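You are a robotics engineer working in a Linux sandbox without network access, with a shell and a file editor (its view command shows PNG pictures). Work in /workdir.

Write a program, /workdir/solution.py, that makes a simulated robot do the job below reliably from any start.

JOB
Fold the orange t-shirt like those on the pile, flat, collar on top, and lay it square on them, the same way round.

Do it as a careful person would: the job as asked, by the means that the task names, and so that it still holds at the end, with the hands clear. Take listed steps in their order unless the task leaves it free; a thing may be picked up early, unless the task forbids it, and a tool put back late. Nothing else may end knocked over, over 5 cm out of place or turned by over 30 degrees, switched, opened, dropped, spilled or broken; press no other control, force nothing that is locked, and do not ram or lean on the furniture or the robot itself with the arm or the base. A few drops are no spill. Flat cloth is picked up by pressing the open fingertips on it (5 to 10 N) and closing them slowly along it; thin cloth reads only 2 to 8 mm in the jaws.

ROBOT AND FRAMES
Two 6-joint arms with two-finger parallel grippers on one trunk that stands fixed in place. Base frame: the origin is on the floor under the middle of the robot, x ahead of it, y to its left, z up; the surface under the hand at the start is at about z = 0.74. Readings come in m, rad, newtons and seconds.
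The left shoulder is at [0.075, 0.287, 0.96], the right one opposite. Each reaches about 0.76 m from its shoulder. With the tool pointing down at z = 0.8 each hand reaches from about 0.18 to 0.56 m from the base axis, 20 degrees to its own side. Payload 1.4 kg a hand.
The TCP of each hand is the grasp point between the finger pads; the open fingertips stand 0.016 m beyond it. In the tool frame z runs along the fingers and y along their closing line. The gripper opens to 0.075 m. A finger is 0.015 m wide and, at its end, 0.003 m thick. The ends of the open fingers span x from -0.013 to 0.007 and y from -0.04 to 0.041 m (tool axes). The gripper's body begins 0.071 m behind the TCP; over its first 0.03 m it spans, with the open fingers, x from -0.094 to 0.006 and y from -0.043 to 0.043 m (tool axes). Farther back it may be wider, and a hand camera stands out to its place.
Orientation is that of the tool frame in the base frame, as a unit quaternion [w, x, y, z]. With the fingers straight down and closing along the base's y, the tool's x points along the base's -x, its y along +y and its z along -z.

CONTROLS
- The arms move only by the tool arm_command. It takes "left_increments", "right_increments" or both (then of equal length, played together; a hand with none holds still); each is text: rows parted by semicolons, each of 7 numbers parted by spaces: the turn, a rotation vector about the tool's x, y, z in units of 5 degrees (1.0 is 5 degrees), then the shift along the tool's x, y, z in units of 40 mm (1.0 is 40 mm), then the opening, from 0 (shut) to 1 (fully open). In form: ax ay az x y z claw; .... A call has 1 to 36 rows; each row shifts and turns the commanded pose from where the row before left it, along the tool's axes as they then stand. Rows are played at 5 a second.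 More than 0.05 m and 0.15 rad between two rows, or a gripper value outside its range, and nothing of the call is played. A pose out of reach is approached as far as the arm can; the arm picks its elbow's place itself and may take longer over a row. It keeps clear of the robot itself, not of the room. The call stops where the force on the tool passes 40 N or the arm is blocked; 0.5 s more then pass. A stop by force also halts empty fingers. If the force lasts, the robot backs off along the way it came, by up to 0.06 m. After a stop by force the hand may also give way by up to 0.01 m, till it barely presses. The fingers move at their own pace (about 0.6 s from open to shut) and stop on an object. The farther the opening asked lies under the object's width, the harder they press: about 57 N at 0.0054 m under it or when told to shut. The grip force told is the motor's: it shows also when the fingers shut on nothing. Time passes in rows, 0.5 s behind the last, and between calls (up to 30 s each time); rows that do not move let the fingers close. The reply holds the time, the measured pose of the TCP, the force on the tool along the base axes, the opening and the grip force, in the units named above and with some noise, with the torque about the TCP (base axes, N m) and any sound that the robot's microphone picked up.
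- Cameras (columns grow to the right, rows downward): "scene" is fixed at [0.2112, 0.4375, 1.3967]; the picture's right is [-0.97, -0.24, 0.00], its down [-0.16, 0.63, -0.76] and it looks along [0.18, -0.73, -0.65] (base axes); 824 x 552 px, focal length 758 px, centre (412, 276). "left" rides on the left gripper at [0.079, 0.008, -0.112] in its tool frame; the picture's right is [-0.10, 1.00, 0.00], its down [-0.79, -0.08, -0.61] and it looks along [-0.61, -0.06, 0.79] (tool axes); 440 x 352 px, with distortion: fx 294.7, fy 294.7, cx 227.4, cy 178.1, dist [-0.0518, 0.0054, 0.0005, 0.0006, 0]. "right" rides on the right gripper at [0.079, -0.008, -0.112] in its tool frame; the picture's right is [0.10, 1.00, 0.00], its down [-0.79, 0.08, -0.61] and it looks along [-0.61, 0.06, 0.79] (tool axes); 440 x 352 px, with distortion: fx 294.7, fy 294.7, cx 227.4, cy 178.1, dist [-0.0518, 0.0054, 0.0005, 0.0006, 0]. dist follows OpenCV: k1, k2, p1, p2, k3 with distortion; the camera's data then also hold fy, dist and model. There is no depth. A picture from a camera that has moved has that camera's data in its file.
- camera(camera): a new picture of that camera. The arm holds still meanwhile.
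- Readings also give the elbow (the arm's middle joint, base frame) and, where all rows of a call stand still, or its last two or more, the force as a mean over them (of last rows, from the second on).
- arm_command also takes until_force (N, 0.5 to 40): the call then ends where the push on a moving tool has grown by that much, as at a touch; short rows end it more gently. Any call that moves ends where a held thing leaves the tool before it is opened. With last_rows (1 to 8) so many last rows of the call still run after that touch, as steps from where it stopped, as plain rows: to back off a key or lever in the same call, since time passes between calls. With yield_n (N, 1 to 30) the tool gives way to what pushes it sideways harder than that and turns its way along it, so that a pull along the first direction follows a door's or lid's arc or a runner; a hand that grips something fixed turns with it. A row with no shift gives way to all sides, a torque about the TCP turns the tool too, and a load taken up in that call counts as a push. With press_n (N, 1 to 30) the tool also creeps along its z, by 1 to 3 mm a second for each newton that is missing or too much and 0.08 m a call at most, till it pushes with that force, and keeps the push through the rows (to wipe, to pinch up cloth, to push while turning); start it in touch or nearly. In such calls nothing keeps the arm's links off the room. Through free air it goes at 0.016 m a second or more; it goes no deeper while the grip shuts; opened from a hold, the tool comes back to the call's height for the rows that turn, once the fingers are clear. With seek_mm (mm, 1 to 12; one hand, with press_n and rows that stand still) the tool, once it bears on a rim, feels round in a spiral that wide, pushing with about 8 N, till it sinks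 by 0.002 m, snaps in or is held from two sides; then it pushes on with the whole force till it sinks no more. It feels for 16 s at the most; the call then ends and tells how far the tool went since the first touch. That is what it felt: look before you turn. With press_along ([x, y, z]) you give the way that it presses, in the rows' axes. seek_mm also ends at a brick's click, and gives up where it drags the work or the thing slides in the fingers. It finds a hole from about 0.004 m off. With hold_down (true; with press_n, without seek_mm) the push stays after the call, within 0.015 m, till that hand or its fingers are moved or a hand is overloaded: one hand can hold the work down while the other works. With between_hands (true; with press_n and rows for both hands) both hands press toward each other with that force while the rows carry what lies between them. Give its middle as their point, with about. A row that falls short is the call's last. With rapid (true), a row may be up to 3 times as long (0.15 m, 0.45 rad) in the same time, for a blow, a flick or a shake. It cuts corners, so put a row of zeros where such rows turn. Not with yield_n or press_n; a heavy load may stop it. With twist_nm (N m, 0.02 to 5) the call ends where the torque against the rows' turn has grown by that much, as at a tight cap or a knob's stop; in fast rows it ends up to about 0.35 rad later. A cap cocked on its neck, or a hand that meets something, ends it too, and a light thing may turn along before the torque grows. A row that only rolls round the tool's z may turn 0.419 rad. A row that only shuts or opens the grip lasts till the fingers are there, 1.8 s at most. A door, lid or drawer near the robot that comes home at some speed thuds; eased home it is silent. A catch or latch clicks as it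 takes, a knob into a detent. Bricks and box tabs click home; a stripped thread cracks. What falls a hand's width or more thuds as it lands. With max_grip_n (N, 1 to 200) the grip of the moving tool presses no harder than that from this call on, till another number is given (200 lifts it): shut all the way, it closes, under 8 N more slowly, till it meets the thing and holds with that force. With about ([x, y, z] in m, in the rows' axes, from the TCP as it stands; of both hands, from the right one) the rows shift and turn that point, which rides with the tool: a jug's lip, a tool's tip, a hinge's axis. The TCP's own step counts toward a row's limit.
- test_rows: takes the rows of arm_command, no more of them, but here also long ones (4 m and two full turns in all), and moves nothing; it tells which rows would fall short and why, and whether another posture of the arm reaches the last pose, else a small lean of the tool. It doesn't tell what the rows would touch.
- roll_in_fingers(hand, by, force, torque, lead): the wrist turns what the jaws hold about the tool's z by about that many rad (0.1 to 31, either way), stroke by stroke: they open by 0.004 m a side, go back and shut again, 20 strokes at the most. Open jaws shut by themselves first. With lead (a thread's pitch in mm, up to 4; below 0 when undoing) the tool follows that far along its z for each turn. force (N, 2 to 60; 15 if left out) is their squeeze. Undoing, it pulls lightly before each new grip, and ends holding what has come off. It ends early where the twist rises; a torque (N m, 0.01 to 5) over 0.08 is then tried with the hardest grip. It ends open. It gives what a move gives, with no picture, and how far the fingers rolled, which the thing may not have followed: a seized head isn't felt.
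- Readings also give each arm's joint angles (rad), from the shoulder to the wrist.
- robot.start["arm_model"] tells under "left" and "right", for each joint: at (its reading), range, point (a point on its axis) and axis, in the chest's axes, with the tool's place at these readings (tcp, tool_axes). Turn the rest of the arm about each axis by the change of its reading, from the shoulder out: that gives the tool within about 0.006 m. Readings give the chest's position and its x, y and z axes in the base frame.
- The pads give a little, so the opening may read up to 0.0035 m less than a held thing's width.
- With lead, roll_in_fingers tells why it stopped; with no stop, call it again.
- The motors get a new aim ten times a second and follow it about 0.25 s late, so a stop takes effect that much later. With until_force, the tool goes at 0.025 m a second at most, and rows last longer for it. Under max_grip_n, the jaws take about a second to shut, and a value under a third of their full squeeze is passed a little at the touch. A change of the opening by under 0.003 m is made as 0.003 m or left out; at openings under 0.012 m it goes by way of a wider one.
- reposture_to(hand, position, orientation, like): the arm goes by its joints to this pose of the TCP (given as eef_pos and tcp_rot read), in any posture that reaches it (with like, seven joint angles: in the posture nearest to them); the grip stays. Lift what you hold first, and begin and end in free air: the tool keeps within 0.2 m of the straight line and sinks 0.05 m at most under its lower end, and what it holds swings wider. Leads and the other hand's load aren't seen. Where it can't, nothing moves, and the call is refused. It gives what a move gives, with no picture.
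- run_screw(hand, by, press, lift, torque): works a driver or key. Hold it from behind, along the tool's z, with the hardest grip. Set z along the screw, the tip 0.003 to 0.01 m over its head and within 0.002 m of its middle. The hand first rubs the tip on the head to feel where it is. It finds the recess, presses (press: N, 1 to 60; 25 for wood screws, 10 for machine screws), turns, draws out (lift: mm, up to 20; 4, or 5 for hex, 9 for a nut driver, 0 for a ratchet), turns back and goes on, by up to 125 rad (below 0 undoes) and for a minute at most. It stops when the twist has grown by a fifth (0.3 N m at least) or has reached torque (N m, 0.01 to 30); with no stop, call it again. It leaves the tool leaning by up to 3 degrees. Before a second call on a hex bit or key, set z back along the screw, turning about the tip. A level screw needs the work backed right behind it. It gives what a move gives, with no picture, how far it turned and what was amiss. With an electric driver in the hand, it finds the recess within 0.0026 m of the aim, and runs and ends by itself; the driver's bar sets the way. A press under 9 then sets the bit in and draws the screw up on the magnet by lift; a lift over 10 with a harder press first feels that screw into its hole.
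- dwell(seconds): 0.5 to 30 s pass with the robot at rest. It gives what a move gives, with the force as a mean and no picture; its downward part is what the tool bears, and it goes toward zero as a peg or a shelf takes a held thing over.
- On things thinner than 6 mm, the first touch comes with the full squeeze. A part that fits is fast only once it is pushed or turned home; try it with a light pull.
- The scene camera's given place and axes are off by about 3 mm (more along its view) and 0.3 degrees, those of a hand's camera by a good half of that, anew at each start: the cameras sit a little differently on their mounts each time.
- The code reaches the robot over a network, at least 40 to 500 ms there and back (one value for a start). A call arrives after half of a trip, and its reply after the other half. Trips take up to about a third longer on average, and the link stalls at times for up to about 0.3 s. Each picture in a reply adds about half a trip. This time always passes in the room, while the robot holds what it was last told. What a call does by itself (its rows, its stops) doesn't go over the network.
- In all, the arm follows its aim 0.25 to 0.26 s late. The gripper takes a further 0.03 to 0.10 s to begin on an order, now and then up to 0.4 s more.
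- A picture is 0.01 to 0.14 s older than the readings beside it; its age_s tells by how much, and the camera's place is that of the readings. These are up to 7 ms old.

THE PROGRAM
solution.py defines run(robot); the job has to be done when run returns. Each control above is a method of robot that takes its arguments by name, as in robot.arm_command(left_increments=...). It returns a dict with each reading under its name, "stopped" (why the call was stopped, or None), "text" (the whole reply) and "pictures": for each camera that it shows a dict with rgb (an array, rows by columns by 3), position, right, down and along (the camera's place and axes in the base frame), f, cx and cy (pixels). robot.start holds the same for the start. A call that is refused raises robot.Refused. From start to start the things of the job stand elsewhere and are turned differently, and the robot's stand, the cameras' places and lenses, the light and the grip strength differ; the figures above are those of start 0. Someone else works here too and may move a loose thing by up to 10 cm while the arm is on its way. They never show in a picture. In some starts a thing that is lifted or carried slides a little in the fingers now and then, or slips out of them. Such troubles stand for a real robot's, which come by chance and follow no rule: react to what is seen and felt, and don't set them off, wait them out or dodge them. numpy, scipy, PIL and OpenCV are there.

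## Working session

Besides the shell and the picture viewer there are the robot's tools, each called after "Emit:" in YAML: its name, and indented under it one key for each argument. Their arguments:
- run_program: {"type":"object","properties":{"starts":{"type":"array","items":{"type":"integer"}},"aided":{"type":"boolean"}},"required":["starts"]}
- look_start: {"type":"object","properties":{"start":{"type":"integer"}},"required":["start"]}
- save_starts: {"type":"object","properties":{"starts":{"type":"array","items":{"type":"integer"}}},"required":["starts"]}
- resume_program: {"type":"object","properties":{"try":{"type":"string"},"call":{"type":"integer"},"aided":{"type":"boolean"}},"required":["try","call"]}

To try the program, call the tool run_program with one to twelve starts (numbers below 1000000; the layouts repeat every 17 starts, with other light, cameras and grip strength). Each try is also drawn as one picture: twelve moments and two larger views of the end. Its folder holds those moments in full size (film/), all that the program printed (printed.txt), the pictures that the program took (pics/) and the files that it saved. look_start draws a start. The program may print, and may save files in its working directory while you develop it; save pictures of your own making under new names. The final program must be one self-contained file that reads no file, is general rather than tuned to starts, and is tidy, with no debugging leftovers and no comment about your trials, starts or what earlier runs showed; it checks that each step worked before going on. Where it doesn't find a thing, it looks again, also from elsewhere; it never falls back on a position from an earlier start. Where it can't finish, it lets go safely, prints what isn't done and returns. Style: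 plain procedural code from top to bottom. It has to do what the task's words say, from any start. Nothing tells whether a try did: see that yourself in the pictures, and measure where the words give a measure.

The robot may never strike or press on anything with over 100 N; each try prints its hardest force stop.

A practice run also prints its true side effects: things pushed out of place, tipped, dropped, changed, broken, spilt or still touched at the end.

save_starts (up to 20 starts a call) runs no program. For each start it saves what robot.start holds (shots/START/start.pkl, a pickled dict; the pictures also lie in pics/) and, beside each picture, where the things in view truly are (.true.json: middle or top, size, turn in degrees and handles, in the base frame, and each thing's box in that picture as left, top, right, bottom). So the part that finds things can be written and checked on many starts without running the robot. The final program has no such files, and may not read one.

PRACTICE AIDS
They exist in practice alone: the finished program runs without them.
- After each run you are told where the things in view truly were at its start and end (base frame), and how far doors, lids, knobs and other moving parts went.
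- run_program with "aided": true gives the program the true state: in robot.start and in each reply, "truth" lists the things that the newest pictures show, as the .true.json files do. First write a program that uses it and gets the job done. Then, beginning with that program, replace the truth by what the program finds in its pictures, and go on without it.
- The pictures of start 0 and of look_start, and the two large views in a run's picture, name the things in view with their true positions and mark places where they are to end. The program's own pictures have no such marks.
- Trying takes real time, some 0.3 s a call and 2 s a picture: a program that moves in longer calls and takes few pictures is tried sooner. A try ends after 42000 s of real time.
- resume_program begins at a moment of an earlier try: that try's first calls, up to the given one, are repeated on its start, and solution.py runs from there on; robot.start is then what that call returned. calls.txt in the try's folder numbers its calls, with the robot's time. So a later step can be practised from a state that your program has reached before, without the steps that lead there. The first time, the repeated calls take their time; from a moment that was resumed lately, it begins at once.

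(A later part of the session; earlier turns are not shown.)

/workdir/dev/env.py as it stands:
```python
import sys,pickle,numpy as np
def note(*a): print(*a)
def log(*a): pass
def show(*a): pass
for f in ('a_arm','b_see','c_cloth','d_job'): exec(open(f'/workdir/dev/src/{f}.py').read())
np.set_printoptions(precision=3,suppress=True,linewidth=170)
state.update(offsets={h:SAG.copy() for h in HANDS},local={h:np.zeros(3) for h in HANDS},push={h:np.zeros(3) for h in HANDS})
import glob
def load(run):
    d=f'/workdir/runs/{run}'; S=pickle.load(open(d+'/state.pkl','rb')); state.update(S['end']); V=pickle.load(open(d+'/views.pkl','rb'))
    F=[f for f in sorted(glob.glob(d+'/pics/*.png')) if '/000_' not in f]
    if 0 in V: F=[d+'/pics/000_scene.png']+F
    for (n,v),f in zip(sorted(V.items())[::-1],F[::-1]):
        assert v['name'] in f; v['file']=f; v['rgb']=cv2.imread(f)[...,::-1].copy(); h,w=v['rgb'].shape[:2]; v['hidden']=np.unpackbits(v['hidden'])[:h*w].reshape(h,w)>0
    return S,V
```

```bash
cd /workdir/dev && cat src/b_see.py; cat ed.py lg.sh; cat src/x52.py
```

```text
# ---------------------------------------------------------------- seeing

# Half the outline of a t-shirt that lies flat: along it from the hem, and across from its middle.
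HALF_SHIRT = [(0, 0.1825), (0.296, 0.1825), (0.279, 0.22), (0.378, 0.281), (0.387, 0.275), (0.455, 0.153),
              (0.487, 0.07), (0.499, 0.057), (0.487, 0.03), (0.484, 0)]
SHIRT = np.array([(a, -b) for a, b in HALF_SHIRT] + HALF_SHIRT[-2::-1])[::-1]
CLOTH = TABLE + 0.003
GRID = np.stack(np.meshgrid(np.arange(0, 1.001, 0.01), np.arange(-0.8, 0.801, 0.01), indexing="ij"), -1)


def orthonormal(matrix):
    u, _, v = np.linalg.svd(matrix)
    return u @ v


def project(view, points, pose):
    local = (points - pose[0]) @ pose[1]
    depth = np.maximum(local[..., 2], 1e-3)
    x, y = local[..., 0] / depth, local[..., 1] / depth
    k1, k2, p1, p2, k3 = view["dist"]
    r = np.minimum(x * x + y * y, 2.5)
    radial = 1 + k1 * r + k2 * r ** 2 + k3 * r ** 3
    x, y = x * radial + 2 * p1 * x * y + p2 * (r + 2 * x * x), y * radial + p1 * (r + 2 * y * y) + 2 * p2 * x * y
    return np.stack([x, y], -1) * view["lens"].diagonal()[:2] + view["lens"][:2, 2]


def rays(view, pixels):
    flat = cv2.undistortPoints(pixels.astype(float).reshape(-1, 1, 2), view["lens"], view["dist"]).reshape(-1, 2)
    return np.c_[flat, np.ones(len(flat))]


def on_plane(directions, pose, height):
    """Where rays of a camera meet a level plane, and how far off that is."""
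    directions = directions @ pose[1].T
    distance = (height - pose[0][2]) / np.minimum(directions[:, 2], -0.05)
    return (pose[0] + distance[:, None] * directions)[:, :2], distance


def make_view(name, picture):
    """A picture with its lens, its camera's place as read, and the pixels that the own gripper or the stand hides."""
    axes = orthonormal(np.array([picture["right"], picture["down"], picture["along"]]).T)
    view = {"name": name, "rgb": picture["rgb"], "pose": (np.array(picture["position"]), axes),
            "lens": np.array([[picture["f"], 0, picture["cx"]], [0, picture.get("fy", picture["f"]), picture["cy"]],
                              [0, 0, 1.0]]),
            "dist": np.array(picture.get("dist", np.zeros(5)), float)}
    hidden = np.zeros(view["rgb"].shape[:2], np.uint8)
    if name in HANDS:
        position, axes = view["hand"] = read_pose(name)
        half = gap_of(name) / 2
        parts = [[[0.008, s * (half - 0.001), 0.018], [0.008, s * (half + 0.004), 0.018],
                  [-0.013, s * (half - 0.001), 0.018], [0.008, s * (half + 0.029), -0.066],
                  [0.008, s * (half - 0.001), -0.07], [-0.06, s * (half - 0.001), -0.06]] for s in (-1, 1)]
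        parts.append([[x, y, z] for x in (0.008, -0.094) for y in (-0.062, 0.062) for z in (-0.064, -0.09)])
        for part in parts:
            corners = project(view, position + np.array(part) @ axes.T, view["pose"])
            cv2.fillConvexPoly(hidden, cv2.convexHull(corners.astype(np.int32)), 1)
        hidden = cv2.dilate(hidden, np.ones((13, 13), np.uint8))
    hidden[:3], hidden[-3:], hidden[:, :3], hidden[:, -3:] = 1, 1, 1, 1
    pixels = np.indices(hidden.shape)[::-1, ::4, ::4]
    stand = on_plane(rays(view, pixels.reshape(2, -1).T), camera_pose(view), STAND_TOP)[0][:, 0] < STAND_FRONT + 0.004
    stand = cv2.resize(stand.reshape(pixels.shape[1:]).astype(np.uint8), hidden.shape[::-1])
    view["hidden"] = (hidden | stand) > 0
    return view


def take_view(name):
    return make_view(name, state["robot"].camera(camera=name)["pictures"][name])


def camera_pose(view, offsets=None, error=np.zeros(6)):
    """The camera's true place and axes; error turns and shifts it further, about the TCP for a hand."""
    position, axes = view["pose"]
    pivot, rotation, shift = position, turn(error[:3]), error[3:]
    if "hand" in view:
        pivot = view["hand"][0]
        place, tool_axes = shifted(view["name"], *view["hand"], (offsets or state["offsets"])[view["name"]])
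        rotation, shift = rotation @ tool_axes @ view["hand"][1].T, shift + place - pivot
    return pivot + shift + rotation @ (position - pivot), rotation @ axes


def balanced(rgb):
    """Red, green and blue of a picture, scaled so that its grey parts are neutral."""
    smooth = cv2.GaussianBlur(rgb, (0, 0), 0.9) + 4.0
    sample = smooth[::4, ::4].reshape(-1, 3)
    sample = np.vstack([sample / sample[:, 1:2], np.ones(3)])
    grey = sample[(np.abs(np.log(sample[:, 0])) < 0.24) & (np.abs(np.log(sample[:, 0] / sample[:, 2])) < 0.45)]
    return np.moveaxis(smooth / np.median(grey, 0), -1, 0)


def orange(rgb):
    red, green, blue_ = balanced(rgb)
    return (red > 1.24 * green) & (red > 1.36 * blue_)


def blue(rgb):
    red, _, blue_ = balanced(rgb)
    return (blue_ > 1.32 * red) & (blue_ > 35)


def pixels_of(view, points):
    """The rows and columns at which a view has these points, and whether it shows them."""
    pose = camera_pose(view)
    pixels = np.clip(project(view, points, pose), 0, np.array(view["hidden"].shape[::-1]) - 1).astype(int)
    where = pixels[..., 1], pixels[..., 0]
    return where, ~view["hidden"][where] & (unit(points - pose[0]) @ pose[1][:, 2] > 0.6)


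def votes_for(views, colour, height):
    """For each centimetre of the table: 1 where the views show the colour, -1 where they do not, 0 where none sees."""
    points = np.concatenate([GRID, np.full((*GRID.shape[:2], 1), height)], -1)
    found, seen = np.zeros(GRID.shape[:2]), np.zeros(GRID.shape[:2])
    for view in views:
        where, shown = pixels_of(view, points)
        found, seen = found + (shown & colour(view["rgb"])[where]), seen + shown
    return (2 * found - seen) / np.maximum(seen, 1)


def search(votes, outline, yaws):
    """The frame, with one of these yaws, at which the outline gathers most votes, and their area in square metres."""
    best = []
    for yaw in np.radians(yaws):
        stamp = np.zeros((121, 121))
        corners = placed(outline, np.array([60, 60, yaw, 100]))
        cv2.fillPoly(stamp, [np.round(corners[:, ::-1]).astype(np.int32)], 1)
        score = cv2.filter2D(votes, -1, stamp, borderType=cv2.BORDER_CONSTANT)
        at = np.unravel_index(score.argmax(), score.shape)
        best.append((score[at] * 1e-4, *GRID[at], yaw))
    area, *frame = max(best)
    return np.r_[frame, 1], area


def edges_of(view, mask, every=4):
    """Rays to points on the mask's outline that nothing hides, and rays to a step farther along it."""
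    mask = cv2.morphologyEx(mask.astype(np.uint8), cv2.MORPH_OPEN, np.ones((3, 3), np.uint8))
    lines = [c[:, 0] for c in cv2.findContours(mask, cv2.RETR_EXTERNAL, cv2.CHAIN_APPROX_NONE)[0]
             if cv2.contourArea(c) > 150]
    if not lines:
        return np.zeros((0, 3)), np.zeros((0, 3))
    pixels = np.vstack(lines)
    along = unit(np.vstack([np.roll(line, -4, 0) - np.roll(line, 4, 0) for line in lines]))
    chosen = np.flatnonzero(~view["hidden"][pixels[:, 1], pixels[:, 0]])[::every]
    if not len(chosen):
        return np.zeros((0, 3)), np.zeros((0, 3))
    return rays(view, pixels[chosen] + 0.5), rays(view, pixels[chosen] + 0.5 + along[chosen])


def nearest_sides(points, along, outline):
    """For edge points, the nearest side of the outline that runs their way, and the distance to it."""
    sides = np.roll(outline, -1, 0) - outline
    offsets = points[:, None] - outline
    share = np.clip((offsets * sides).sum(-1) / (sides * sides).sum(-1), 0, 1)
    distance = np.linalg.norm(offsets - share[..., None] * sides, axis=-1) + 0.2 * (along @ unit(sides).T > -0.75)
    return distance.argmin(1), distance.min(1)


def fit_edges(edge_sets, model, spread, height=CLOTH, reach=0.04):
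    """Fit parameters, with these prior spreads about zero, so that the edges lie on an outline.

    model(x) gives the cameras' poses and the outline. Returns x and each edge point's distance from the outline.
    """
    x = np.zeros(len(spread))
    for tolerance in np.r_[np.geomspace(reach, 0.002, 8), 0.002, 0.002]:
        poses, outline = model(x)
        matches = []
        for (first, second), pose in zip(edge_sets, poses):
            points, distance = on_plane(first, pose, height)
            side, miss = nearest_sides(points, unit(on_plane(second, pose, height)[0] - points), outline)
            matches.append((side, miss, 1 / (1 + (miss / tolerance) ** 2) / (0.003 + 0.012 * distance)))

        def residuals(values):
            poses, outline = model(values)
            normals = unit(np.roll(outline, -1, 0) - outline) @ np.array([[0, -1], [1, 0]])
            parts = [((on_plane(edges[0], pose, height)[0] - outline[side]) * normals[side]).sum(1) * weight
                     for edges, pose, (side, _, weight) in zip(edge_sets, poses, matches)]
            return np.concatenate(parts + [values / spread])

        now = residuals(x)
        slopes = np.stack([(residuals(x + 1e-5 * e) - now) / 1e-5 for e in np.eye(len(x))], 1)
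        x = x - np.linalg.lstsq(slopes, now, rcond=None)[0]
    return x, [miss for _, miss, _ in matches]


def look_pose(hand, target, others=()):
    """A pose from which the hand's camera looks down on target from as high and as straight as it can.

    It keeps clear of the other hand at the poses given.
    """
    mount = orthonormal(np.array([[-0.1 * SIDE[hand], 1, 0], [-0.79, -0.08 * SIDE[hand], -0.61],
                                  [-0.61, -0.06 * SIDE[hand], 0.79]]).T)
    yaw, height, back, aside = (a.ravel() for a in np.meshgrid(
        np.radians(np.arange(-150, 151, 15)), np.arange(1.25, 0.99, -0.03), np.arange(-0.1, 0.51 if others else 0.21, 0.05),
        np.arange(-0.18, 0.19, 0.06)))
    ahead = np.c_[np.cos(yaw), np.sin(yaw), 0 * yaw]
    camera = np.r_[target[:2], 0] + height[:, None] * UP - back[:, None] * ahead + aside[:, None] * np.cross(UP, ahead)
    along = unit(np.r_[target[:2], TABLE] + 0.16 * (height - TABLE)[:, None] * ahead - camera)
    down = unit(ahead - along * (ahead * along).sum(1, keepdims=True))
    axes = np.stack([np.cross(down, along), down, along], -1) @ mount.T
    places = camera - axes @ np.array([0.079, 0.008 * SIDE[hand], -0.112])
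    angles = joints(hand, places, axes)[0]
    faults, (centres, radii) = strains(hand, places, axes, OPEN)
    good = (faults < -0.004).all(1) & (np.abs(angles[:, 3:]) < [1.42, 1.4, 1.93]).all(1)
    good &= (places[:, 0] > 0.2) & (places[:, 2] > 0.88)
    for pose in others:
        good[good] = overlaps((centres[good], radii), balls_of(OTHER[hand], *pose)).max(-1) < -0.02
    if not good.any():
        raise Trouble(f"the {hand} hand cannot look at {np.round(target, 2)}")
    best = np.where(good, height - 2 * (back ** 2 + aside ** 2) - 0.011 * np.abs(yaw), -9).argmax()
    return places[best], axes[best], OPEN


def look_at(hand, target):
    travel({hand: look_pose(hand, target)})
    return take_view(hand)


def look_with_both(target):
    """A picture from high above with each hand's camera."""
    views = []
    for hand in HANDS:
        park([OTHER[hand]])
        views.append(look_at(hand, target))
    park()
    return views


def share_on(misses, tolerance=0.006):
    return float(np.mean(np.r_[np.concatenate(misses), 1] < tolerance))


def calibrate(views, frame):
    """Refine the flat shirt's frame, and learn from it how far the joints stand off their readings."""
    edge_sets = [edges_of(view, orange(view["rgb"]), 5) for view in views]
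    spread = [0.05, 0.05, 0.2, 0.01] + 2 * [0.01, 0.007, 0.012, 0.04, 0.04, 0.05]
    for view in views:
        spread += [0.006] * 3 + [0.002 if "hand" in view else 0.003] * 3

    def offsets_of(x):
        return {"left": SAG + x[4:10], "right": SAG + x[10:16]}

    def model(x):
        poses = [camera_pose(view, offsets_of(x), error) for view, error in zip(views, x[16:].reshape(-1, 6))]
        return poses, placed(SHIRT, frame + x[:4])

    x, misses = fit_edges(edge_sets, model, np.array(spread))
    return frame + x[:4], offsets_of(x), misses


def flat_outline(shape):
    return SHIRT


def strip_outline(shape):
    """The shirt with its sides folded in: shape holds changes of its half widths and of its ends."""
    sides = [[(end, s * (0.107 + widths[0])), (0.24, s * (0.107 + widths[1])), (0.474 + shape[8], s * (0.107 + widths[2]))]
             for s, widths, end in ((1, shape[:3], shape[6]), (-1, shape[3:6], shape[7]))]
    neck = [(along + shape[8], across) for along, across in HALF_SHIRT[6:]]
    return np.array(sides[0] + neck + [(a, -b) for a, b in neck[-2::-1]] + sides[1][::-1])


def half_outline(shape):
    """The shirt with its left side folded in."""
    return np.vstack([strip_outline(shape)[:3], SHIRT[6:]])


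def folded_outline(shape):
    """A folded shirt about its middle, the collar ahead: shape holds changes of length, width and taper."""
    length, width, taper = 0.117 + shape[0] / 2, 0.104 + shape[1] / 2, shape[2] / 2
    half = [(-length, width - taper), (0, width), (length, width)]
    return np.array(half + [(a, -b) for a, b in half[::-1]])


# For each form of the shirt: its outline, the spreads of its shape values and the height of its edges.
FORMS = {"flat": (flat_outline, [], CLOTH),
         "half": (half_outline, [0.015] * 6 + [0.005, 0.005, 0.004], TABLE + 0.005),
         "strip": (strip_outline, [0.015] * 6 + [0.01] * 3, TABLE + 0.006),
         "folded": (folded_outline, [0.02, 0.02, 0.01], TABLE + 0.012)}


def fit_form(views, form, frame, colour=orange, raised=0.0):
    """Refine a form's frame and shape from the colour's edges in the views."""
    outline_of, spread, height = FORMS[form]
    edge_sets = [edges_of(view, colour(view["rgb"]), 4) for view in views]
    first = 3 + len(spread)
    spread = [0.03, 0.03, 0.15] + spread + ([0.005] * 3 + [0.002] * 3) * len(views)

    def model(x):
        poses = [camera_pose(view, error=error) for view, error in zip(views, x[first:].reshape(-1, 6))]
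        return poses, placed(outline_of(x[3:first]), frame + np.r_[x[:3], 0])

    x, misses = fit_edges(edge_sets, model, np.array(spread), height + raised, 0.03)
    found = {"form": form, "frame": frame + np.r_[x[:3], 0], "outline": outline_of(x[3:first]), "match": share_on(misses)}
    (note if colour is orange else log)("fit", form, found["frame"][:2], round(np.degrees(found["frame"][2]), 1), x[3:first].round(3), round(found["match"], 2))  #D
    return found


def search_form(votes, form, yaws):
    outline_of, spread, _ = FORMS[form]
    return search(votes, outline_of(np.zeros(len(spread))), yaws)
A,B,C,D,G=('/workdir/dev/src/'+k for k in('a_arm.py','b_see.py','c_cloth.py','d_job.py','dbg.py'))
def sub(f,a,b):
    s=open(f).read(); assert s.count(a)==1,(f,a,s.count(a)); open(f,'w').write(s.replace(a,b))
def between(f,a,b,new):
    s=open(f).read(); i=s.index(a); j=s.index(b,i) if b else len(s); open(f,'w').write(s[:i]+new+s[j:])
#!/bin/sh
# compact log of a resumed draw
grep -v "camera {" ../runs/$1/log.txt | grep -v " r tip" | sed -e 's/^ *//' -e "s/('grey[^)]*)//" -e 's/ err=.*gap=/ gap=/' -e 's/, 0.771\]/]/' -e 's/w=[0-9]* n=[0-9]* l//' | awk '/^\[\(/{print " ", $0; next}{printf "\n%s", $0}' | grep -v '^$' | cut -c1-230
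def side_pose(frame, d, others, hand='right', z=0.8):
    mount = orthonormal(np.array([[-0.1 * SIDE[hand], 1, 0], [-0.79, -0.08 * SIDE[hand], -0.61],[-0.61, -0.06 * SIDE[hand], 0.79]]).T)
    dd,el,r,roll=(a.ravel() for a in np.meshgrid(np.radians(d+np.degrees(frame[2])+np.arange(-40,41,10)),np.radians(np.arange(10,56,5)),[0.24,0.28,0.32,0.36,0.4],np.radians(np.arange(0,360,15))))
    off=np.c_[np.cos(dd)*np.cos(el),np.sin(dd)*np.cos(el),np.sin(el)]; cam=np.r_[frame[:2],z]+r[:,None]*off; along=-off
    down=unit(-UP+along*along[:,2:]); down=down*np.cos(roll)[:,None]+np.cross(along,down)*np.sin(roll)[:,None]
    axes=np.stack([np.cross(down,along),down,along],-1)@mount.T; places=cam-axes@np.array([0.079,0.008*SIDE[hand],-0.112])
    f,b=strains(hand,places,axes,OPEN); ang=joints(hand,places,axes)[0]
    good=(f<-0.004).all(1)&(np.abs(ang[:,3:])<[1.42,1.4,1.93]).all(1)&(places[:,0]>0.2)&((b[0][...,2]-b[1]).min(1)>0.8)
    for pose in others: good[good]=overlaps((b[0][good],b[1]),balls_of(OTHER[hand],*pose)).max(-1)<-0.01
    k=np.where(good,-el-1.0*np.abs(wrapped(dd-np.radians(d)-frame[2]))-0.05*np.abs(wrapped(roll))-r,-99).argmax()
    log('side',good.sum(),np.degrees([dd[k],el[k],roll[k]]),r[k]); return places[k],axes[k],OPEN
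def job():
    shirt,pile=state['shirt'],state['pile']
    frame, place = shirt["frame"], pile["frame"]
    yaw = np.degrees(place[2])
    held = np.array([0.02, shirt["outline"][1, 1] - 0.05])
    grasp = plan_pinches({"left": (placed(held, frame), np.degrees(frame[2]) - 90)}, OPEN)["left"]
    start, end = within(grasp["spot"], place), np.array([held[0],0.088])
    line = held[0] - 0.014 - 0.22 * within(frame, place)[0]
    def goal(across, height):
        along = np.interp(across, [start[1], start[1] + 0.08, end[1] - 0.06, end[1]], [start[0], line, line, end[0]])
        return np.r_[placed([along, across], place), TABLE + height], tool(yaw), 0.0
    lift = [(start[1] - 0.01, 0.045), (start[1] - 0.01, 0.08), (start[1] + 0.015, 0.12), (-0.17, 0.12), (-0.14, 0.12)]
    cross = [(-0.06,.115),(-0.02,.11),(0.01,.11),(0.03,.11),(0.05,.11),(0.07,.11),(0.08,.085)]
    path = plan({"left": [goal(*point) for point in lift + cross + [(end[1], 0.06)] * 2]})["left"]
    side=side_pose(np.r_[placed([-0.03,-0.1],place),place[2]],200,path+[pinch_pose(grasp,TABLE)])
    travel(poses_for({"left": goal_over(grasp, 0.11)})|{'right':side})
    move({"left": hover(grasp, 0.05)})
    pinch({"left": grasp})
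    move({"left": [pinch_pose(grasp, TABLE + 0.015, 0.0)] + path[:5]}, 0.02); show('right')
    for k in range(5,len(path)-1):
        move({"left": path[k:k+1]}, 0.005 if k<7 else 0.002); show('right')
    tip, axes, _ = goal(end[1], 0.06)
    move(plan({"left": [(tip + 0.024 * heading(yaw + 90) + high * UP, axes, 0.052) for high in (0, 0.005, 0.03, 0.08)]}), 0.03)
    show('right'); park(['right'])
    shirt = see_folded(pile["seen at"], place[2], pile); note("off", "pile", offset_from(shirt["frame"], pile["frame"]), shirt["outline"][2] * 2); show()
```

```bash
cd /workdir && ls runs | tail -30; cat dev/t23.py; cat dev/t24.py; cat dev/fin.py
```

```text
038_start14
039_start14
040_start14
041_start0
041_start13
041_start14
041_start2
041_start6
041_start9
042_start18
042_start20
042_start21
042_start22
042_start24
042_start25
043_start18
044_start18
045_start18
046_start34
046_start36
046_start37
046_start40
046_start41
046_start42
046_start43
046_start44
046_start45
046_start46
046_start47
046_start49
# settle views before shoulder pinches with the planned finger line drawn
from env import *
import re
out=sys.argv[1]; ims=[]
for a in sys.argv[2:]:
    run,h,*ks=a.split(':'); St,V=load(run); L=pickle.load(open(f'/workdir/runs/{run}/log.pkl','rb'))
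    hand={'l':'left','r':'right'}[h]
    ns=[n for n,tag,r,c in L if tag.startswith('settle<fold_in') and V[n]['name']==hand]
    for k in map(int,ks):
        n=ns[k]; v=V[n]; state.update(St[n][0]); 
        P=[(m,r) for m,tag,r,c in L if m>n and tag.startswith('pinch<')]; m0=P[0][0]; P=[p for i,p in enumerate(P) if p[0]==m0+i]
        c=None; pts=[]
        for m,r in P[-2:]:
            state['reply']=r; p,R=shifted(hand,*read_pose(hand),state['offsets'][hand]); g=gap_of(hand)
            pts.append([p+R@np.array([x,s*g/2,0.016]) for s in(-1,1) for x in(-0.013,0.007)])
        pts=np.array(pts); c=pts[1].mean(0)[:2]; S=380; hh=0.075
        G=c+np.stack(np.meshgrid(np.linspace(hh,-hh,S),np.linspace(hh,-hh,S),indexing='ij'),-1)
        pix=project(v,np.concatenate([G,np.full((S,S,1),0.745)],-1),camera_pose(v)).astype('f4'); im=cv2.remap(v['rgb'],pix[...,0],pix[...,1],cv2.INTER_CUBIC)
        im=np.clip(im*(235.0/np.percentile(im,98)),0,255).astype('u1')
        for q,col in zip(pts,((0,255,255),(0,255,0))):
            u=np.round((hh-(q[:,:2]-c))[:,::-1]/2/hh*S).astype(int); cv2.line(im,u[0],u[1],col,2); cv2.line(im,u[2],u[3],col,2)
        cv2.putText(im,f"{run[4:]} {n} gap {g}",(4,14),0,0.5,(255,255,0),1,cv2.LINE_AA); ims.append(im[...,::-1])
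cols=5; rows=[np.hstack(ims[i:i+cols]) for i in range(0,len(ims),cols)]; W=max(r.shape[1] for r in rows)
cv2.imwrite(out,np.vstack([np.pad(r,((0,0),(0,W-r.shape[1]),(0,0))) for r in rows]))
from env import *
import re,glob,sys
rows=[]
for d in [k for a in sys.argv[1:] for k in sorted(glob.glob('/workdir/runs/'+a))]:
    try: L=pickle.load(open(d+'/log.pkl','rb')); S=pickle.load(open(d+'/state.pkl','rb'))
    except Exception as e: continue
    for i,(n,tag,r,cmd) in enumerate(L):
        if tag.startswith('pinch<') and not (i+1<len(L) and L[i+1][1].startswith('pinch<')):
            j=i
            while L[j][1].startswith('pinch<') or 'left_eef_pos' not in L[j][2]: j-=1
            for h in HANDS:
                if cmd[h][2]<0.001 and L[i-1][3][h][2]>0.01:
                    def tipe(k):
                        rr,c=L[k][2],L[k][3][h]; w,x,y,z=rr[h+'_tcp_rot']; R=Rotation.from_quat([x,y,z,w]).as_matrix()
                        return (np.array(rr[h+'_eef_pos'])+R[:,2]*0.016-c[0]-c[1][:,2]*0.016)*1000
                    e0,e1,e2=tipe(j),tipe(i-1),tipe(i); c=cmd[h]; rad=unit((c[0]-shoulder(h))*[1,1,0]); tan=np.cross(UP,rad)
                    z=c[1][:,2]; out=unit((L[i-1][3][h][0]-c[0])*[1,1,0]); ax=unit(c[1][:,1]*[1,1,0]); out=ax*np.sign(ax@out)
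                    rows.append((tag[6:13]+('n' if c[0][0]<0.35 else 'f'),np.linalg.norm((c[0]-shoulder(h))[:2]),z@rad,z@tan,out@rad,out@tan,(e2-e0)[2],(e2-e0)@rad,(e2-e0)@tan,(e1-e0)[2],(e1-e0)@rad,(e1-e0)@tan,SIDE[h]))
K=np.array([r[0] for r in rows]); X=np.array([r[1:] for r in rows]); np.set_printoptions(precision=2,suppress=True,linewidth=150)
print('kind side n | r zr zt outr outt | z rad tan | touch z rad tan')
for k in sorted(set(K)):
    for s in(1,-1):
        m=(K==k)&(X[:,-1]==s)
        if m.any(): print(k,s,m.sum(),X[m].mean(0)[:-1],'sd',X[m].std(0)[5:8])
r,zr,zt,orad,otan,z,rad,tan=X.T[:8]
for name,y,A in(('rad',rad,np.c_[z,z*zr,orad]),('tan',tan,np.c_[z*zt,otan])):
    w=np.linalg.lstsq(A,y,rcond=None)[0]; print(name,w,np.std(y-A@w))
# fin.py out size runs... : final top views, rectified about the pile, with the true blue (cyan) and grey (white) rectangles
from env import *
import re,glob
out,S=sys.argv[1],int(sys.argv[2]); ims=[]
for d in [k for a in sys.argv[3:] for k in sorted(glob.glob('/workdir/runs/'+a))]:
    run=d.split('/')[-1]; St,V=load(run); state.update(St['end']); T=open(d+'/log.txt').read().split('\n')
    ns=[int(m.group(1)) for l in T for m in [re.match(r"\[(\d+)\] look_at<see_folded",l)] if m]
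    if not ns or 'pile' not in state: continue
    v=V[ns[-1]]; f=state['pile']['frame']; h=0.165
    G=placed(np.stack(np.meshgrid(np.linspace(h,-h,S),np.linspace(h,-h,S),indexing='ij'),-1),f)
    pix=project(v,np.concatenate([G,np.full((S,S,1),0.79)],-1),camera_pose(v)).astype('f4'); im=cv2.remap(v['rgb'],pix[...,0],pix[...,1],cv2.INTER_CUBIC)
    im=np.clip(im*(235.0/np.percentile(im,98)),0,255).astype('u1')
    r=np.array([[.122,.1075],[.122,-.1075],[-.122,-.1075],[-.122,.1075]])
    cv2.polylines(im,[np.round((h-r[:,::-1])/2/h*S).astype('i4')],True,(0,255,255),1)
    cv2.putText(im,run,(4,14),0,0.5,(255,255,0),1,cv2.LINE_AA); ims.append(im[...,::-1])
cols=4 if len(ims)>6 else 3
rows=[np.hstack(ims[i:i+cols]) for i in range(0,len(ims),cols)]; W=max(r.shape[1] for r in rows)
cv2.imwrite(out,np.vstack([np.pad(r,((0,0),(0,W-r.shape[1]),(0,0))) for r in rows]))
```

```bash
cd /workdir/dev && python3 fin.py /tmp/f46.png 400 '046_*'; ls ../runs/046_start45; ./lg.sh 046_start45 | tail -32
```

```text
calls.txt
film
film.png
log.pkl
log.txt
pics
printed.txt
solution.py
state.pkl
views.pkl
[82] slide<slide_folded<attempt t=177.4  tip=[0.331 0.006 0.745] gap=0.0747 gf=0
[83] slide<slide_folded<attempt t=183.8  tip=[0.502 0.142 0.744] gap=0.0751 gf=0
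[84] slide<slide_folded<attempt t=185.4  tip=[0.51  0.14  0.842] gap=0.0751 gf=0
[85] travel<look_at<see_folded t=187.4  tip=[0.443 0.152 1.085] gap=0.0751 gf=0
## fit folded [0.49  0.133] 23.1 [-0.003  0.008  0.001] 0.95
## off [-0.016  0.001 -0.001]
[87] travel<look_at<find_pile t=190.1  tip=[0.329 0.371 1.086] gap=0.0751 gf=0
fit folded [0.394 0.398] 22.8 [-0.007 -0.007  0.001] 0.81
fit folded [0.393 0.397] 113.0 [-0.031  0.015 -0.   ] 0.81
fit folded [0.393 0.398] 203.0 [-0.007 -0.007 -0.   ] 0.78
fit folded [0.393 0.397] 292.8 [-0.031  0.015 -0.001] 0.81
## pile [0.394 0.398 0.397 1.   ] [0.786 0.    0.    0.   ]
pinch left [0.485 0.195] change 0 lean 0.0 tilt 0.0
[89] travel<draw_on_pile<attempt t=195.3  tip=[0.465 0.236 0.85 ] gap=0.0751 gf=0
[90] draw_on_pile<attempt<lay_on_pile t=196.7  tip=[0.466 0.236 0.791] gap=0.0751 gf=0  [('blue', [0.399, 0.404], 21.0, 0), ] [([[0.426, -0.003, 0.75], [0.643, 0.09, 0.748], [0.556, 0.282, 0.746], [0.345, 0.189, 0.756]], 0.777)]
[92] pinch<draw_on_pile<attempt t=198.7  tip=[0.463 0.233 0.743] gap=0.0747 gf=0
touch left 3.6 0.004
[93] pinch<draw_on_pile<attempt t=201.2  tip=[0.476 0.202 0.744] gap=0.0078 gf=48
[94] draw_on_pile<attempt<lay_on_pile t=203.4  tip=[0.489 0.185 0.819] gap=0.0074 gf=47  [('blue', [0.399, 0.404], 21.0, 0), ] [([[0.424, 0.0, 0.751], [0.643, 0.09, 0.748], [0.553, 0.257, 0.8], [0.376, 0.194, 0.801]], 0.85)]
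## off gap 0.0074
[96] draw_on_pile<attempt<lay_on_pile t=206.0  tip=[0.444 0.272 0.86 ] gap=0.0074 gf=47
[97] draw_on_pile<attempt<lay_on_pile t=211.8  tip=[0.397 0.38  0.85 ] gap=0.0074 gf=48  [('blue', [0.399, 0.404], 21.0, 0), ] [([[0.369, 0.184, 0.748], [0.57, 0.309, 0.743], [0.469, 0.445, 0.829], [0.295, 0.369, 0.82]], 0.882)]
[99] draw_on_pile<attempt<lay_on_pile t=220.1  tip=[0.378 0.449 0.854] gap=0.0074 gf=47
[100] draw_on_pile<attempt<lay_on_pile t=228.1  tip=[0.374 0.486 0.812] gap=0.0074 gf=48
[101] draw_on_pile<attempt<lay_on_pile t=229.6  tip=[0.373 0.488 0.805] gap=0.0074 gf=47  [('blue', [0.388, 0.431], 26.0, 0), ] [([[0.342, 0.264, 0.783], [0.543, 0.372, 0.756], [0.45, 0.542, 0.786], [0.265, 0.463, 0.8]], 0.837)]
[103] draw_on_pile<attempt<lay_on_pile t=231.8  tip=[0.369 0.515 0.879] gap=0.0522 gf=0
[104] travel<look_at<see_folded t=236.2  tip=[0.33  0.374 1.087] gap=0.0751 gf=0
## fit folded [0.392 0.407] 25.5 [-0.008  0.002 -0.002] 0.78
## off pile [0.002 0.011 2.459] [0.226 0.21 ]  [('blue', [0.388, 0.431], 26.0, 0), ] [([[0.342, 0.264, 0.78], [0.544, 0.371, 0.755], [0.455, 0.54, 0.783], [0.263, 0.462, 0.799]], 0.83)]
[107] travel<inspect<lay_on_pile t=240.9  tip=[0.344 0.402 0.98 ] gap=0.0751 gf=0
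[108] travel<inspect<lay_on_pile t=244.4  tip=[0.4   0.499 0.866] gap=0.0751 gf=0
[110] travel<park t=248.5  tip=[0.299 0.456 0.93 ] gap=0.0751 gf=0
```

View /tmp/f46.png

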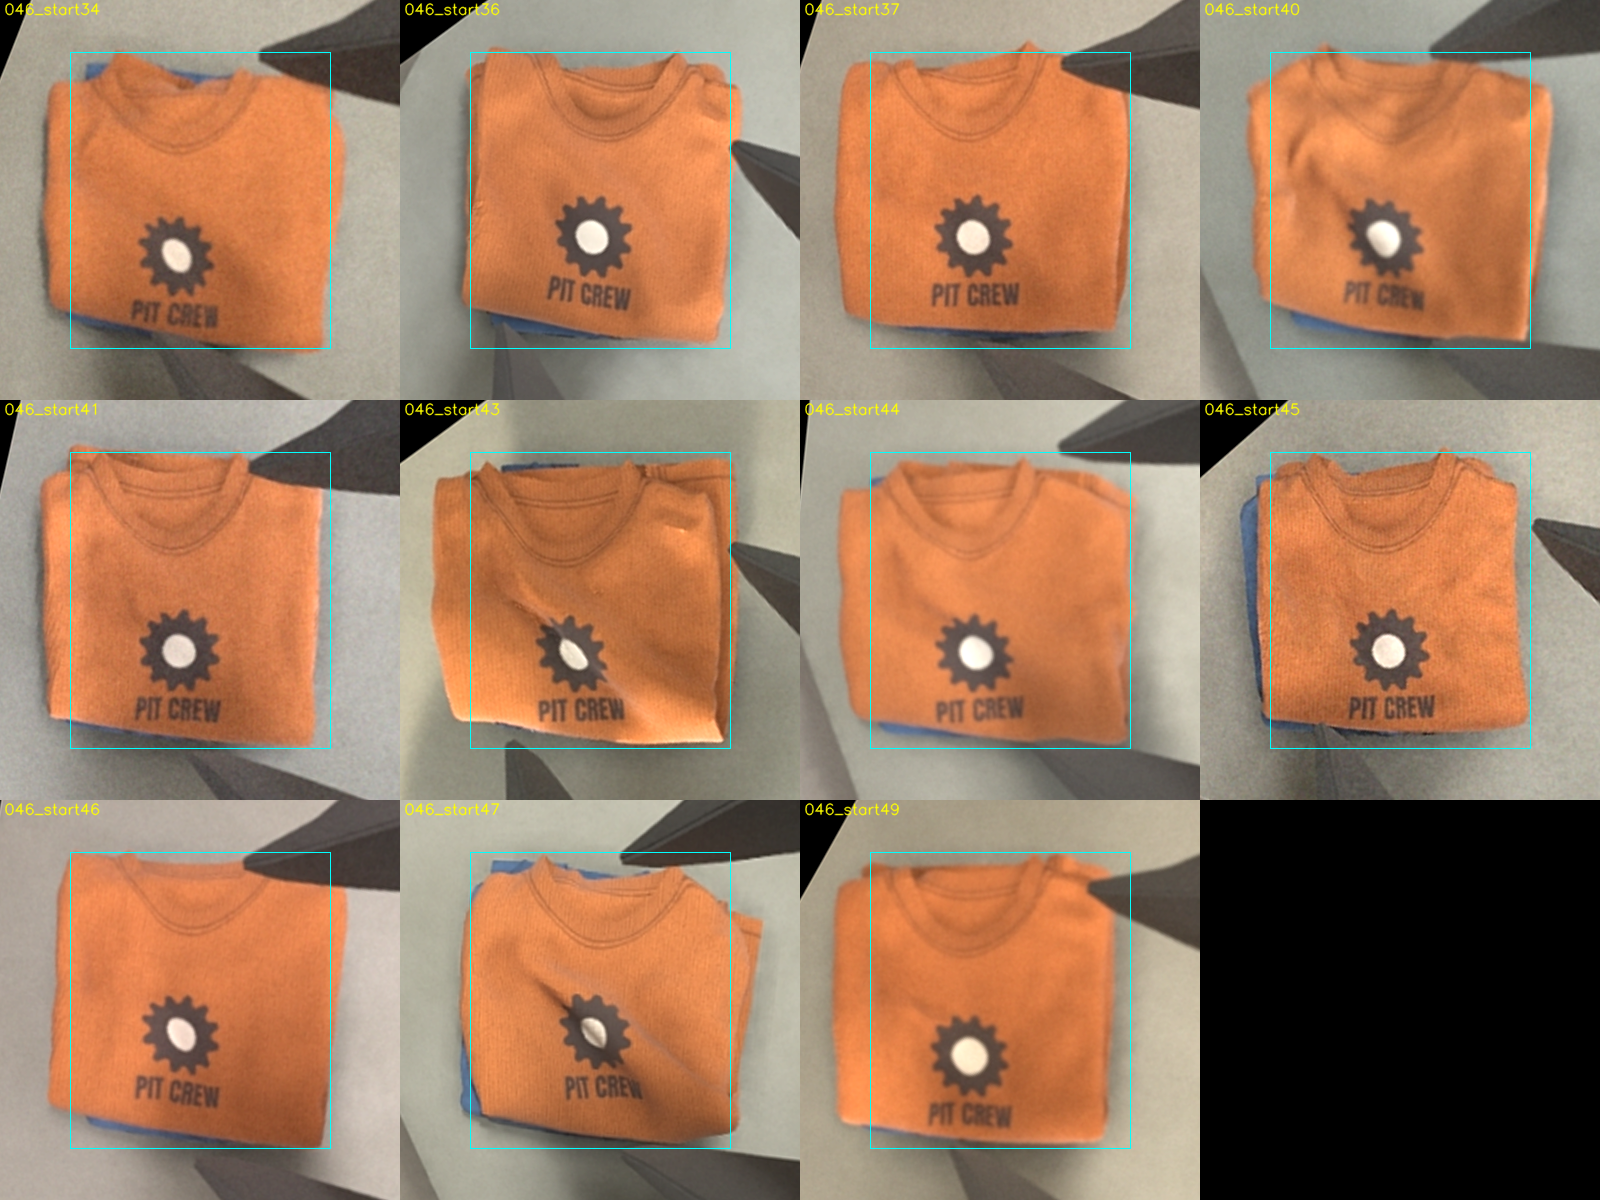

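```bash
cd /workdir/dev && for r in 043_start18 044_start18 045_start18; do echo == $r; ./lg.sh $r | grep blue | sed -e 's/job t=[0-9.]* //' | cut -c1-200; done; cat mont.py; ls ../runs/045_start18/pics
```

```text
== 043_start18
[89] pinch t=198.1  tip=[0.426 0.159 0.745] gap=0.0089 gf=23  [('blue', [0.422, 0.395], -4.0, 0), ] [([[0.517, -0.021, 0.742], [0.524, 0.178, 0.758], [0.311, 0.218, 0.75], [0.288, 0.003, 0.754]], 0.78
[91]  t=201.0  tip=[0.432 0.165 0.859] gap=0.0084 gf=21  [('blue', [0.422, 0.395], -4.0, 0), ] [([[0.532, 0.024, 0.742], [0.522, 0.196, 0.828], [0.352, 0.235, 0.817], [0.3, 0.042, 0.753]], 0.894)]
[93]  t=202.9  tip=[0.421 0.253 0.861] gap=0.0084 gf=20  [('blue', [0.422, 0.395], -4.0, 0), ] [([[0.528, 0.12, 0.742], [0.51, 0.287, 0.831], [0.341, 0.32, 0.818], [0.295, 0.125, 0.753]], 0.895)]
[95]  t=205.4  tip=[0.423 0.281 0.861] gap=0.0084 gf=20  [('blue', [0.422, 0.395], -4.0, 0), ] [([[0.528, 0.143, 0.742], [0.512, 0.312, 0.831], [0.343, 0.346, 0.818], [0.295, 0.151, 0.753]], 0.896)]
[97]  t=207.8  tip=[0.425 0.311 0.862] gap=0.0084 gf=20  [('blue', [0.422, 0.395], -4.0, 0), ] [([[0.299, 0.174, 0.753], [0.532, 0.174, 0.742], [0.514, 0.341, 0.831], [0.343, 0.37, 0.815]], 0.897)]
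[99]  t=210.2  tip=[0.428 0.342 0.863] gap=0.0084 gf=21  [('blue', [0.422, 0.395], -4.0, 0), ] [([[0.303, 0.194, 0.753], [0.534, 0.198, 0.742], [0.518, 0.358, 0.825], [0.346, 0.391, 0.811]], 0.9)]
[101]  t=212.5  tip=[0.43  0.372 0.862] gap=0.0084 gf=21  [('blue', [0.422, 0.395], -4.0, 0), ] [([[0.303, 0.216, 0.754], [0.533, 0.214, 0.742], [0.522, 0.376, 0.83], [0.346, 0.414, 0.807]], 0.899)]
[103]  t=214.9  tip=[0.431 0.402 0.865] gap=0.0084 gf=20  [('blue', [0.422, 0.396], -4.0, 0), ] [([[0.306, 0.241, 0.757], [0.535, 0.237, 0.752], [0.521, 0.406, 0.828], [0.347, 0.442, 0.807]], 0.9)]
[105]  t=217.2  tip=[0.435 0.421 0.839] gap=0.0084 gf=21  [('blue', [0.422, 0.396], -4.0, 0), ] [([[0.309, 0.243, 0.762], [0.536, 0.242, 0.751], [0.523, 0.42, 0.801], [0.341, 0.447, 0.789]], 0.874)]
[107]  t=219.8  tip=[0.44  0.44  0.811] gap=0.0084 gf=21  [('blue', [0.422, 0.399], -3.0, 0), ] [([[0.318, 0.247, 0.779], [0.536, 0.25, 0.75], [0.533, 0.434, 0.794], [0.337, 0.453, 0.792]], 0.846)]
[109]  t=221.8  tip=[0.449 0.461 0.805] gap=0.0084 gf=20  [('blue', [0.424, 0.408], -3.0, 0), ] [([[0.326, 0.264, 0.785], [0.538, 0.265, 0.752], [0.544, 0.453, 0.793], [0.342, 0.472, 0.792]], 0.84)]
  [('blue', [0.424, 0.408], -3.0, 0), ] [([[0.325, 0.264, 0.786], [0.538, 0.265, 0.752], [0.544, 0.453, 0.793], [0.342, 0.472, 0.792]], 0.84)]
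== 044_start18
[90]  t=202.2  tip=[0.419 0.253 0.861] gap=0.0077 gf=31  [('blue', [0.422, 0.395], -4.0, 0), ] [([[0.527, 0.12, 0.742], [0.512, 0.279, 0.821], [0.337, 0.319, 0.818], [0.294, 0.125, 0.753]], 0.895)]
[92]  t=205.7  tip=[0.426 0.313 0.863] gap=0.0077 gf=31  [('blue', [0.422, 0.395], -4.0, 0), ] [([[0.3, 0.175, 0.753], [0.532, 0.173, 0.742], [0.52, 0.333, 0.834], [0.34, 0.37, 0.817]], 0.898)]
[94]  t=208.1  tip=[0.43  0.343 0.873] gap=0.0077 gf=31  [('blue', [0.422, 0.395], -4.0, 0), ] [([[0.304, 0.204, 0.753], [0.535, 0.205, 0.742], [0.523, 0.35, 0.837], [0.346, 0.398, 0.823]], 0.909)]
[97]  t=210.9  tip=[0.431 0.373 0.887] gap=0.0077 gf=30  [('blue', [0.421, 0.399], -3.0, 0), ] [([[0.305, 0.237, 0.753], [0.535, 0.233, 0.742], [0.524, 0.379, 0.856], [0.351, 0.428, 0.835]], 0.923)]
[99]  t=213.2  tip=[0.434 0.403 0.897] gap=0.0077 gf=31  [('blue', [0.419, 0.416], 0.0, 0), ] [([[0.537, 0.249, 0.742], [0.526, 0.408, 0.865], [0.354, 0.456, 0.844], [0.311, 0.262, 0.764]], 0.933)]
[101]  t=215.4  tip=[0.438 0.429 0.896] gap=0.0077 gf=31  [('blue', [0.417, 0.427], 2.0, 0), ] [([[0.54, 0.268, 0.742], [0.528, 0.433, 0.862], [0.354, 0.477, 0.843], [0.315, 0.276, 0.775]], 0.932)]
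[104]  t=218.0  tip=[0.44  0.446 0.874] gap=0.0077 gf=31  [('blue', [0.417, 0.427], 2.0, 0), ] [([[0.54, 0.268, 0.742], [0.53, 0.444, 0.838], [0.354, 0.486, 0.818], [0.314, 0.278, 0.777]], 0.909)]
[106]  t=220.4  tip=[0.445 0.461 0.844] gap=0.0077 gf=30  [('blue', [0.417, 0.427], 2.0, 0), ] [([[0.54, 0.268, 0.742], [0.534, 0.452, 0.807], [0.35, 0.491, 0.794], [0.315, 0.279, 0.782]], 0.879)]
[108]  t=222.6  tip=[0.448 0.47  0.82 ] gap=0.0077 gf=31  [('blue', [0.417, 0.427], 2.0, 0), ] [([[0.54, 0.267, 0.742], [0.538, 0.459, 0.792], [0.344, 0.492, 0.785], [0.318, 0.28, 0.787]], 0.855)]
[110]  t=224.4  tip=[0.449 0.475 0.806] gap=0.0077 gf=31  [('blue', [0.417, 0.427], 2.0, 0), ] [([[0.54, 0.267, 0.742], [0.541, 0.464, 0.789], [0.344, 0.493, 0.794], [0.32, 0.281, 0.78]], 0.841)]
[112]  t=226.3  tip=[0.457 0.504 0.879] gap=0.0523 gf=0  [('blue', [0.417, 0.427], 2.0, 0), ] [([[0.54, 0.267, 0.742], [0.511, 0.506, 0.794], [0.343, 0.496, 0.802], [0.317, 0.281, 0.784]], 0.825)]
## off pile [0.007 0.001 3.847] [0.224 0.214]  [('blue', [0.417, 0.427], 2.0, 0), ] [([[0.54, 0.267, 0.742], [0.511, 0.506, 0.794], [0.343, 0.496, 0.802], [0.317, 0.281, 0.784]], 0.825)]
== 045_start18
[90]  t=202.1  tip=[0.419 0.253 0.861] gap=0.0077 gf=30  [('blue', [0.422, 0.395], -4.0, 0), ] [([[0.297, 0.122, 0.753], [0.53, 0.121, 0.742], [0.512, 0.281, 0.82], [0.337, 0.318, 0.818]], 0.896)]
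[92]  t=206.5  tip=[0.426 0.331 0.859] gap=0.0077 gf=31  [('blue', [0.422, 0.395], -4.0, 0), ] [([[0.305, 0.183, 0.753], [0.536, 0.187, 0.742], [0.52, 0.348, 0.826], [0.338, 0.38, 0.809]], 0.896)]
[94]  t=209.2  tip=[0.429 0.371 0.853] gap=0.0077 gf=30  [('blue', [0.422, 0.395], -4.0, 0), ] [([[0.306, 0.207, 0.754], [0.536, 0.21, 0.742], [0.525, 0.374, 0.823], [0.338, 0.406, 0.8]], 0.89)]
[96]  t=213.4  tip=[0.431 0.401 0.852] gap=0.0077 gf=30  [('blue', [0.422, 0.395], -4.0, 0), ] [([[0.308, 0.232, 0.754], [0.538, 0.237, 0.742], [0.527, 0.4, 0.822], [0.339, 0.432, 0.797]], 0.889)]
[98]  t=216.6  tip=[0.433 0.421 0.853] gap=0.0077 gf=30  [('blue', [0.422, 0.395], -4.0, 0), ] [([[0.312, 0.244, 0.765], [0.538, 0.252, 0.752], [0.529, 0.418, 0.823], [0.341, 0.449, 0.797]], 0.89)]
[100]  t=219.7  tip=[0.439 0.44  0.851] gap=0.0077 gf=30  [('blue', [0.422, 0.396], -4.0, 0), ] [([[0.314, 0.26, 0.789], [0.538, 0.276, 0.755], [0.535, 0.436, 0.821], [0.347, 0.47, 0.797]], 0.889)]
[102]  t=223.1  tip=[0.445 0.459 0.852] gap=0.0077 gf=30  [('blue', [0.421, 0.397], -3.0, 0), ] [([[0.536, 0.281, 0.762], [0.541, 0.452, 0.821], [0.354, 0.493, 0.798], [0.313, 0.282, 0.791]], 0.889)]
[104]  t=226.9  tip=[0.446 0.469 0.828] gap=0.0077 gf=30  [('blue', [0.421, 0.397], -3.0, 0), ] [([[0.534, 0.279, 0.756], [0.543, 0.461, 0.803], [0.346, 0.495, 0.787], [0.314, 0.282, 0.792]], 0.864)]
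[106]  t=230.7  tip=[0.448 0.477 0.804] gap=0.0077 gf=30  [('blue', [0.421, 0.397], -3.0, 0), ] [([[0.534, 0.278, 0.757], [0.542, 0.47, 0.793], [0.343, 0.496, 0.794], [0.314, 0.284, 0.795]], 0.839)]
[108]  t=232.9  tip=[0.456 0.504 0.877] gap=0.0521 gf=0  [('blue', [0.421, 0.397], -3.0, 0), ] [([[0.314, 0.284, 0.793], [0.538, 0.282, 0.767], [0.511, 0.508, 0.797], [0.342, 0.5, 0.801]], 0.823)]
## off pile [ 0.005 -0.001  3.208] [0.224 0.224]  [('blue', [0.421, 0.397], -3.0, 0), ] [([[0.314, 0.284, 0.793], [0.538, 0.282, 0.767], [0.511, 0.508, 0.797], [0.342, 0.5, 0.801]], 0.823)]
import sys,cv2,numpy as np,glob,os
# mont.py out cols height files...
out,cols,H=sys.argv[1],int(sys.argv[2]),int(sys.argv[3]); ims=[]
for f in sys.argv[4:]:
    im=cv2.imread(f); im=cv2.resize(im,(round(im.shape[1]*H/im.shape[0]),H),interpolation=cv2.INTER_AREA if H<im.shape[0] else cv2.INTER_CUBIC)
    cv2.putText(im,os.path.basename(f)[:-4],(4,16),0,0.55,(0,255,255),1,cv2.LINE_AA); ims.append(im)
rows=[np.hstack(ims[i:i+cols]) for i in range(0,len(ims),cols)]
W=max(r.shape[1] for r in rows)
cv2.imwrite(out,np.vstack([np.pad(r,((0,0),(0,W-r.shape[1]),(0,0))) for r in rows]))
111_left.json
111_left.png
118_right.json
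118_right.png
120_right.json
120_right.png
123_right.json
123_right.png
125_right.json
125_right.png
127_right.json
127_right.png
129_right.json
129_right.png
132_right.json
132_right.png
134_right.json
134_right.png
136_right.json
136_right.png
138_right.json
138_right.png
142_left.json
142_left.png
143_scene.json
143_scene.png
```

```bash
cd /workdir/dev && python3 mont.py /tmp/m.png 4 352 ../runs/045_start18/pics/*_right.png
```

```text
(no output)
```

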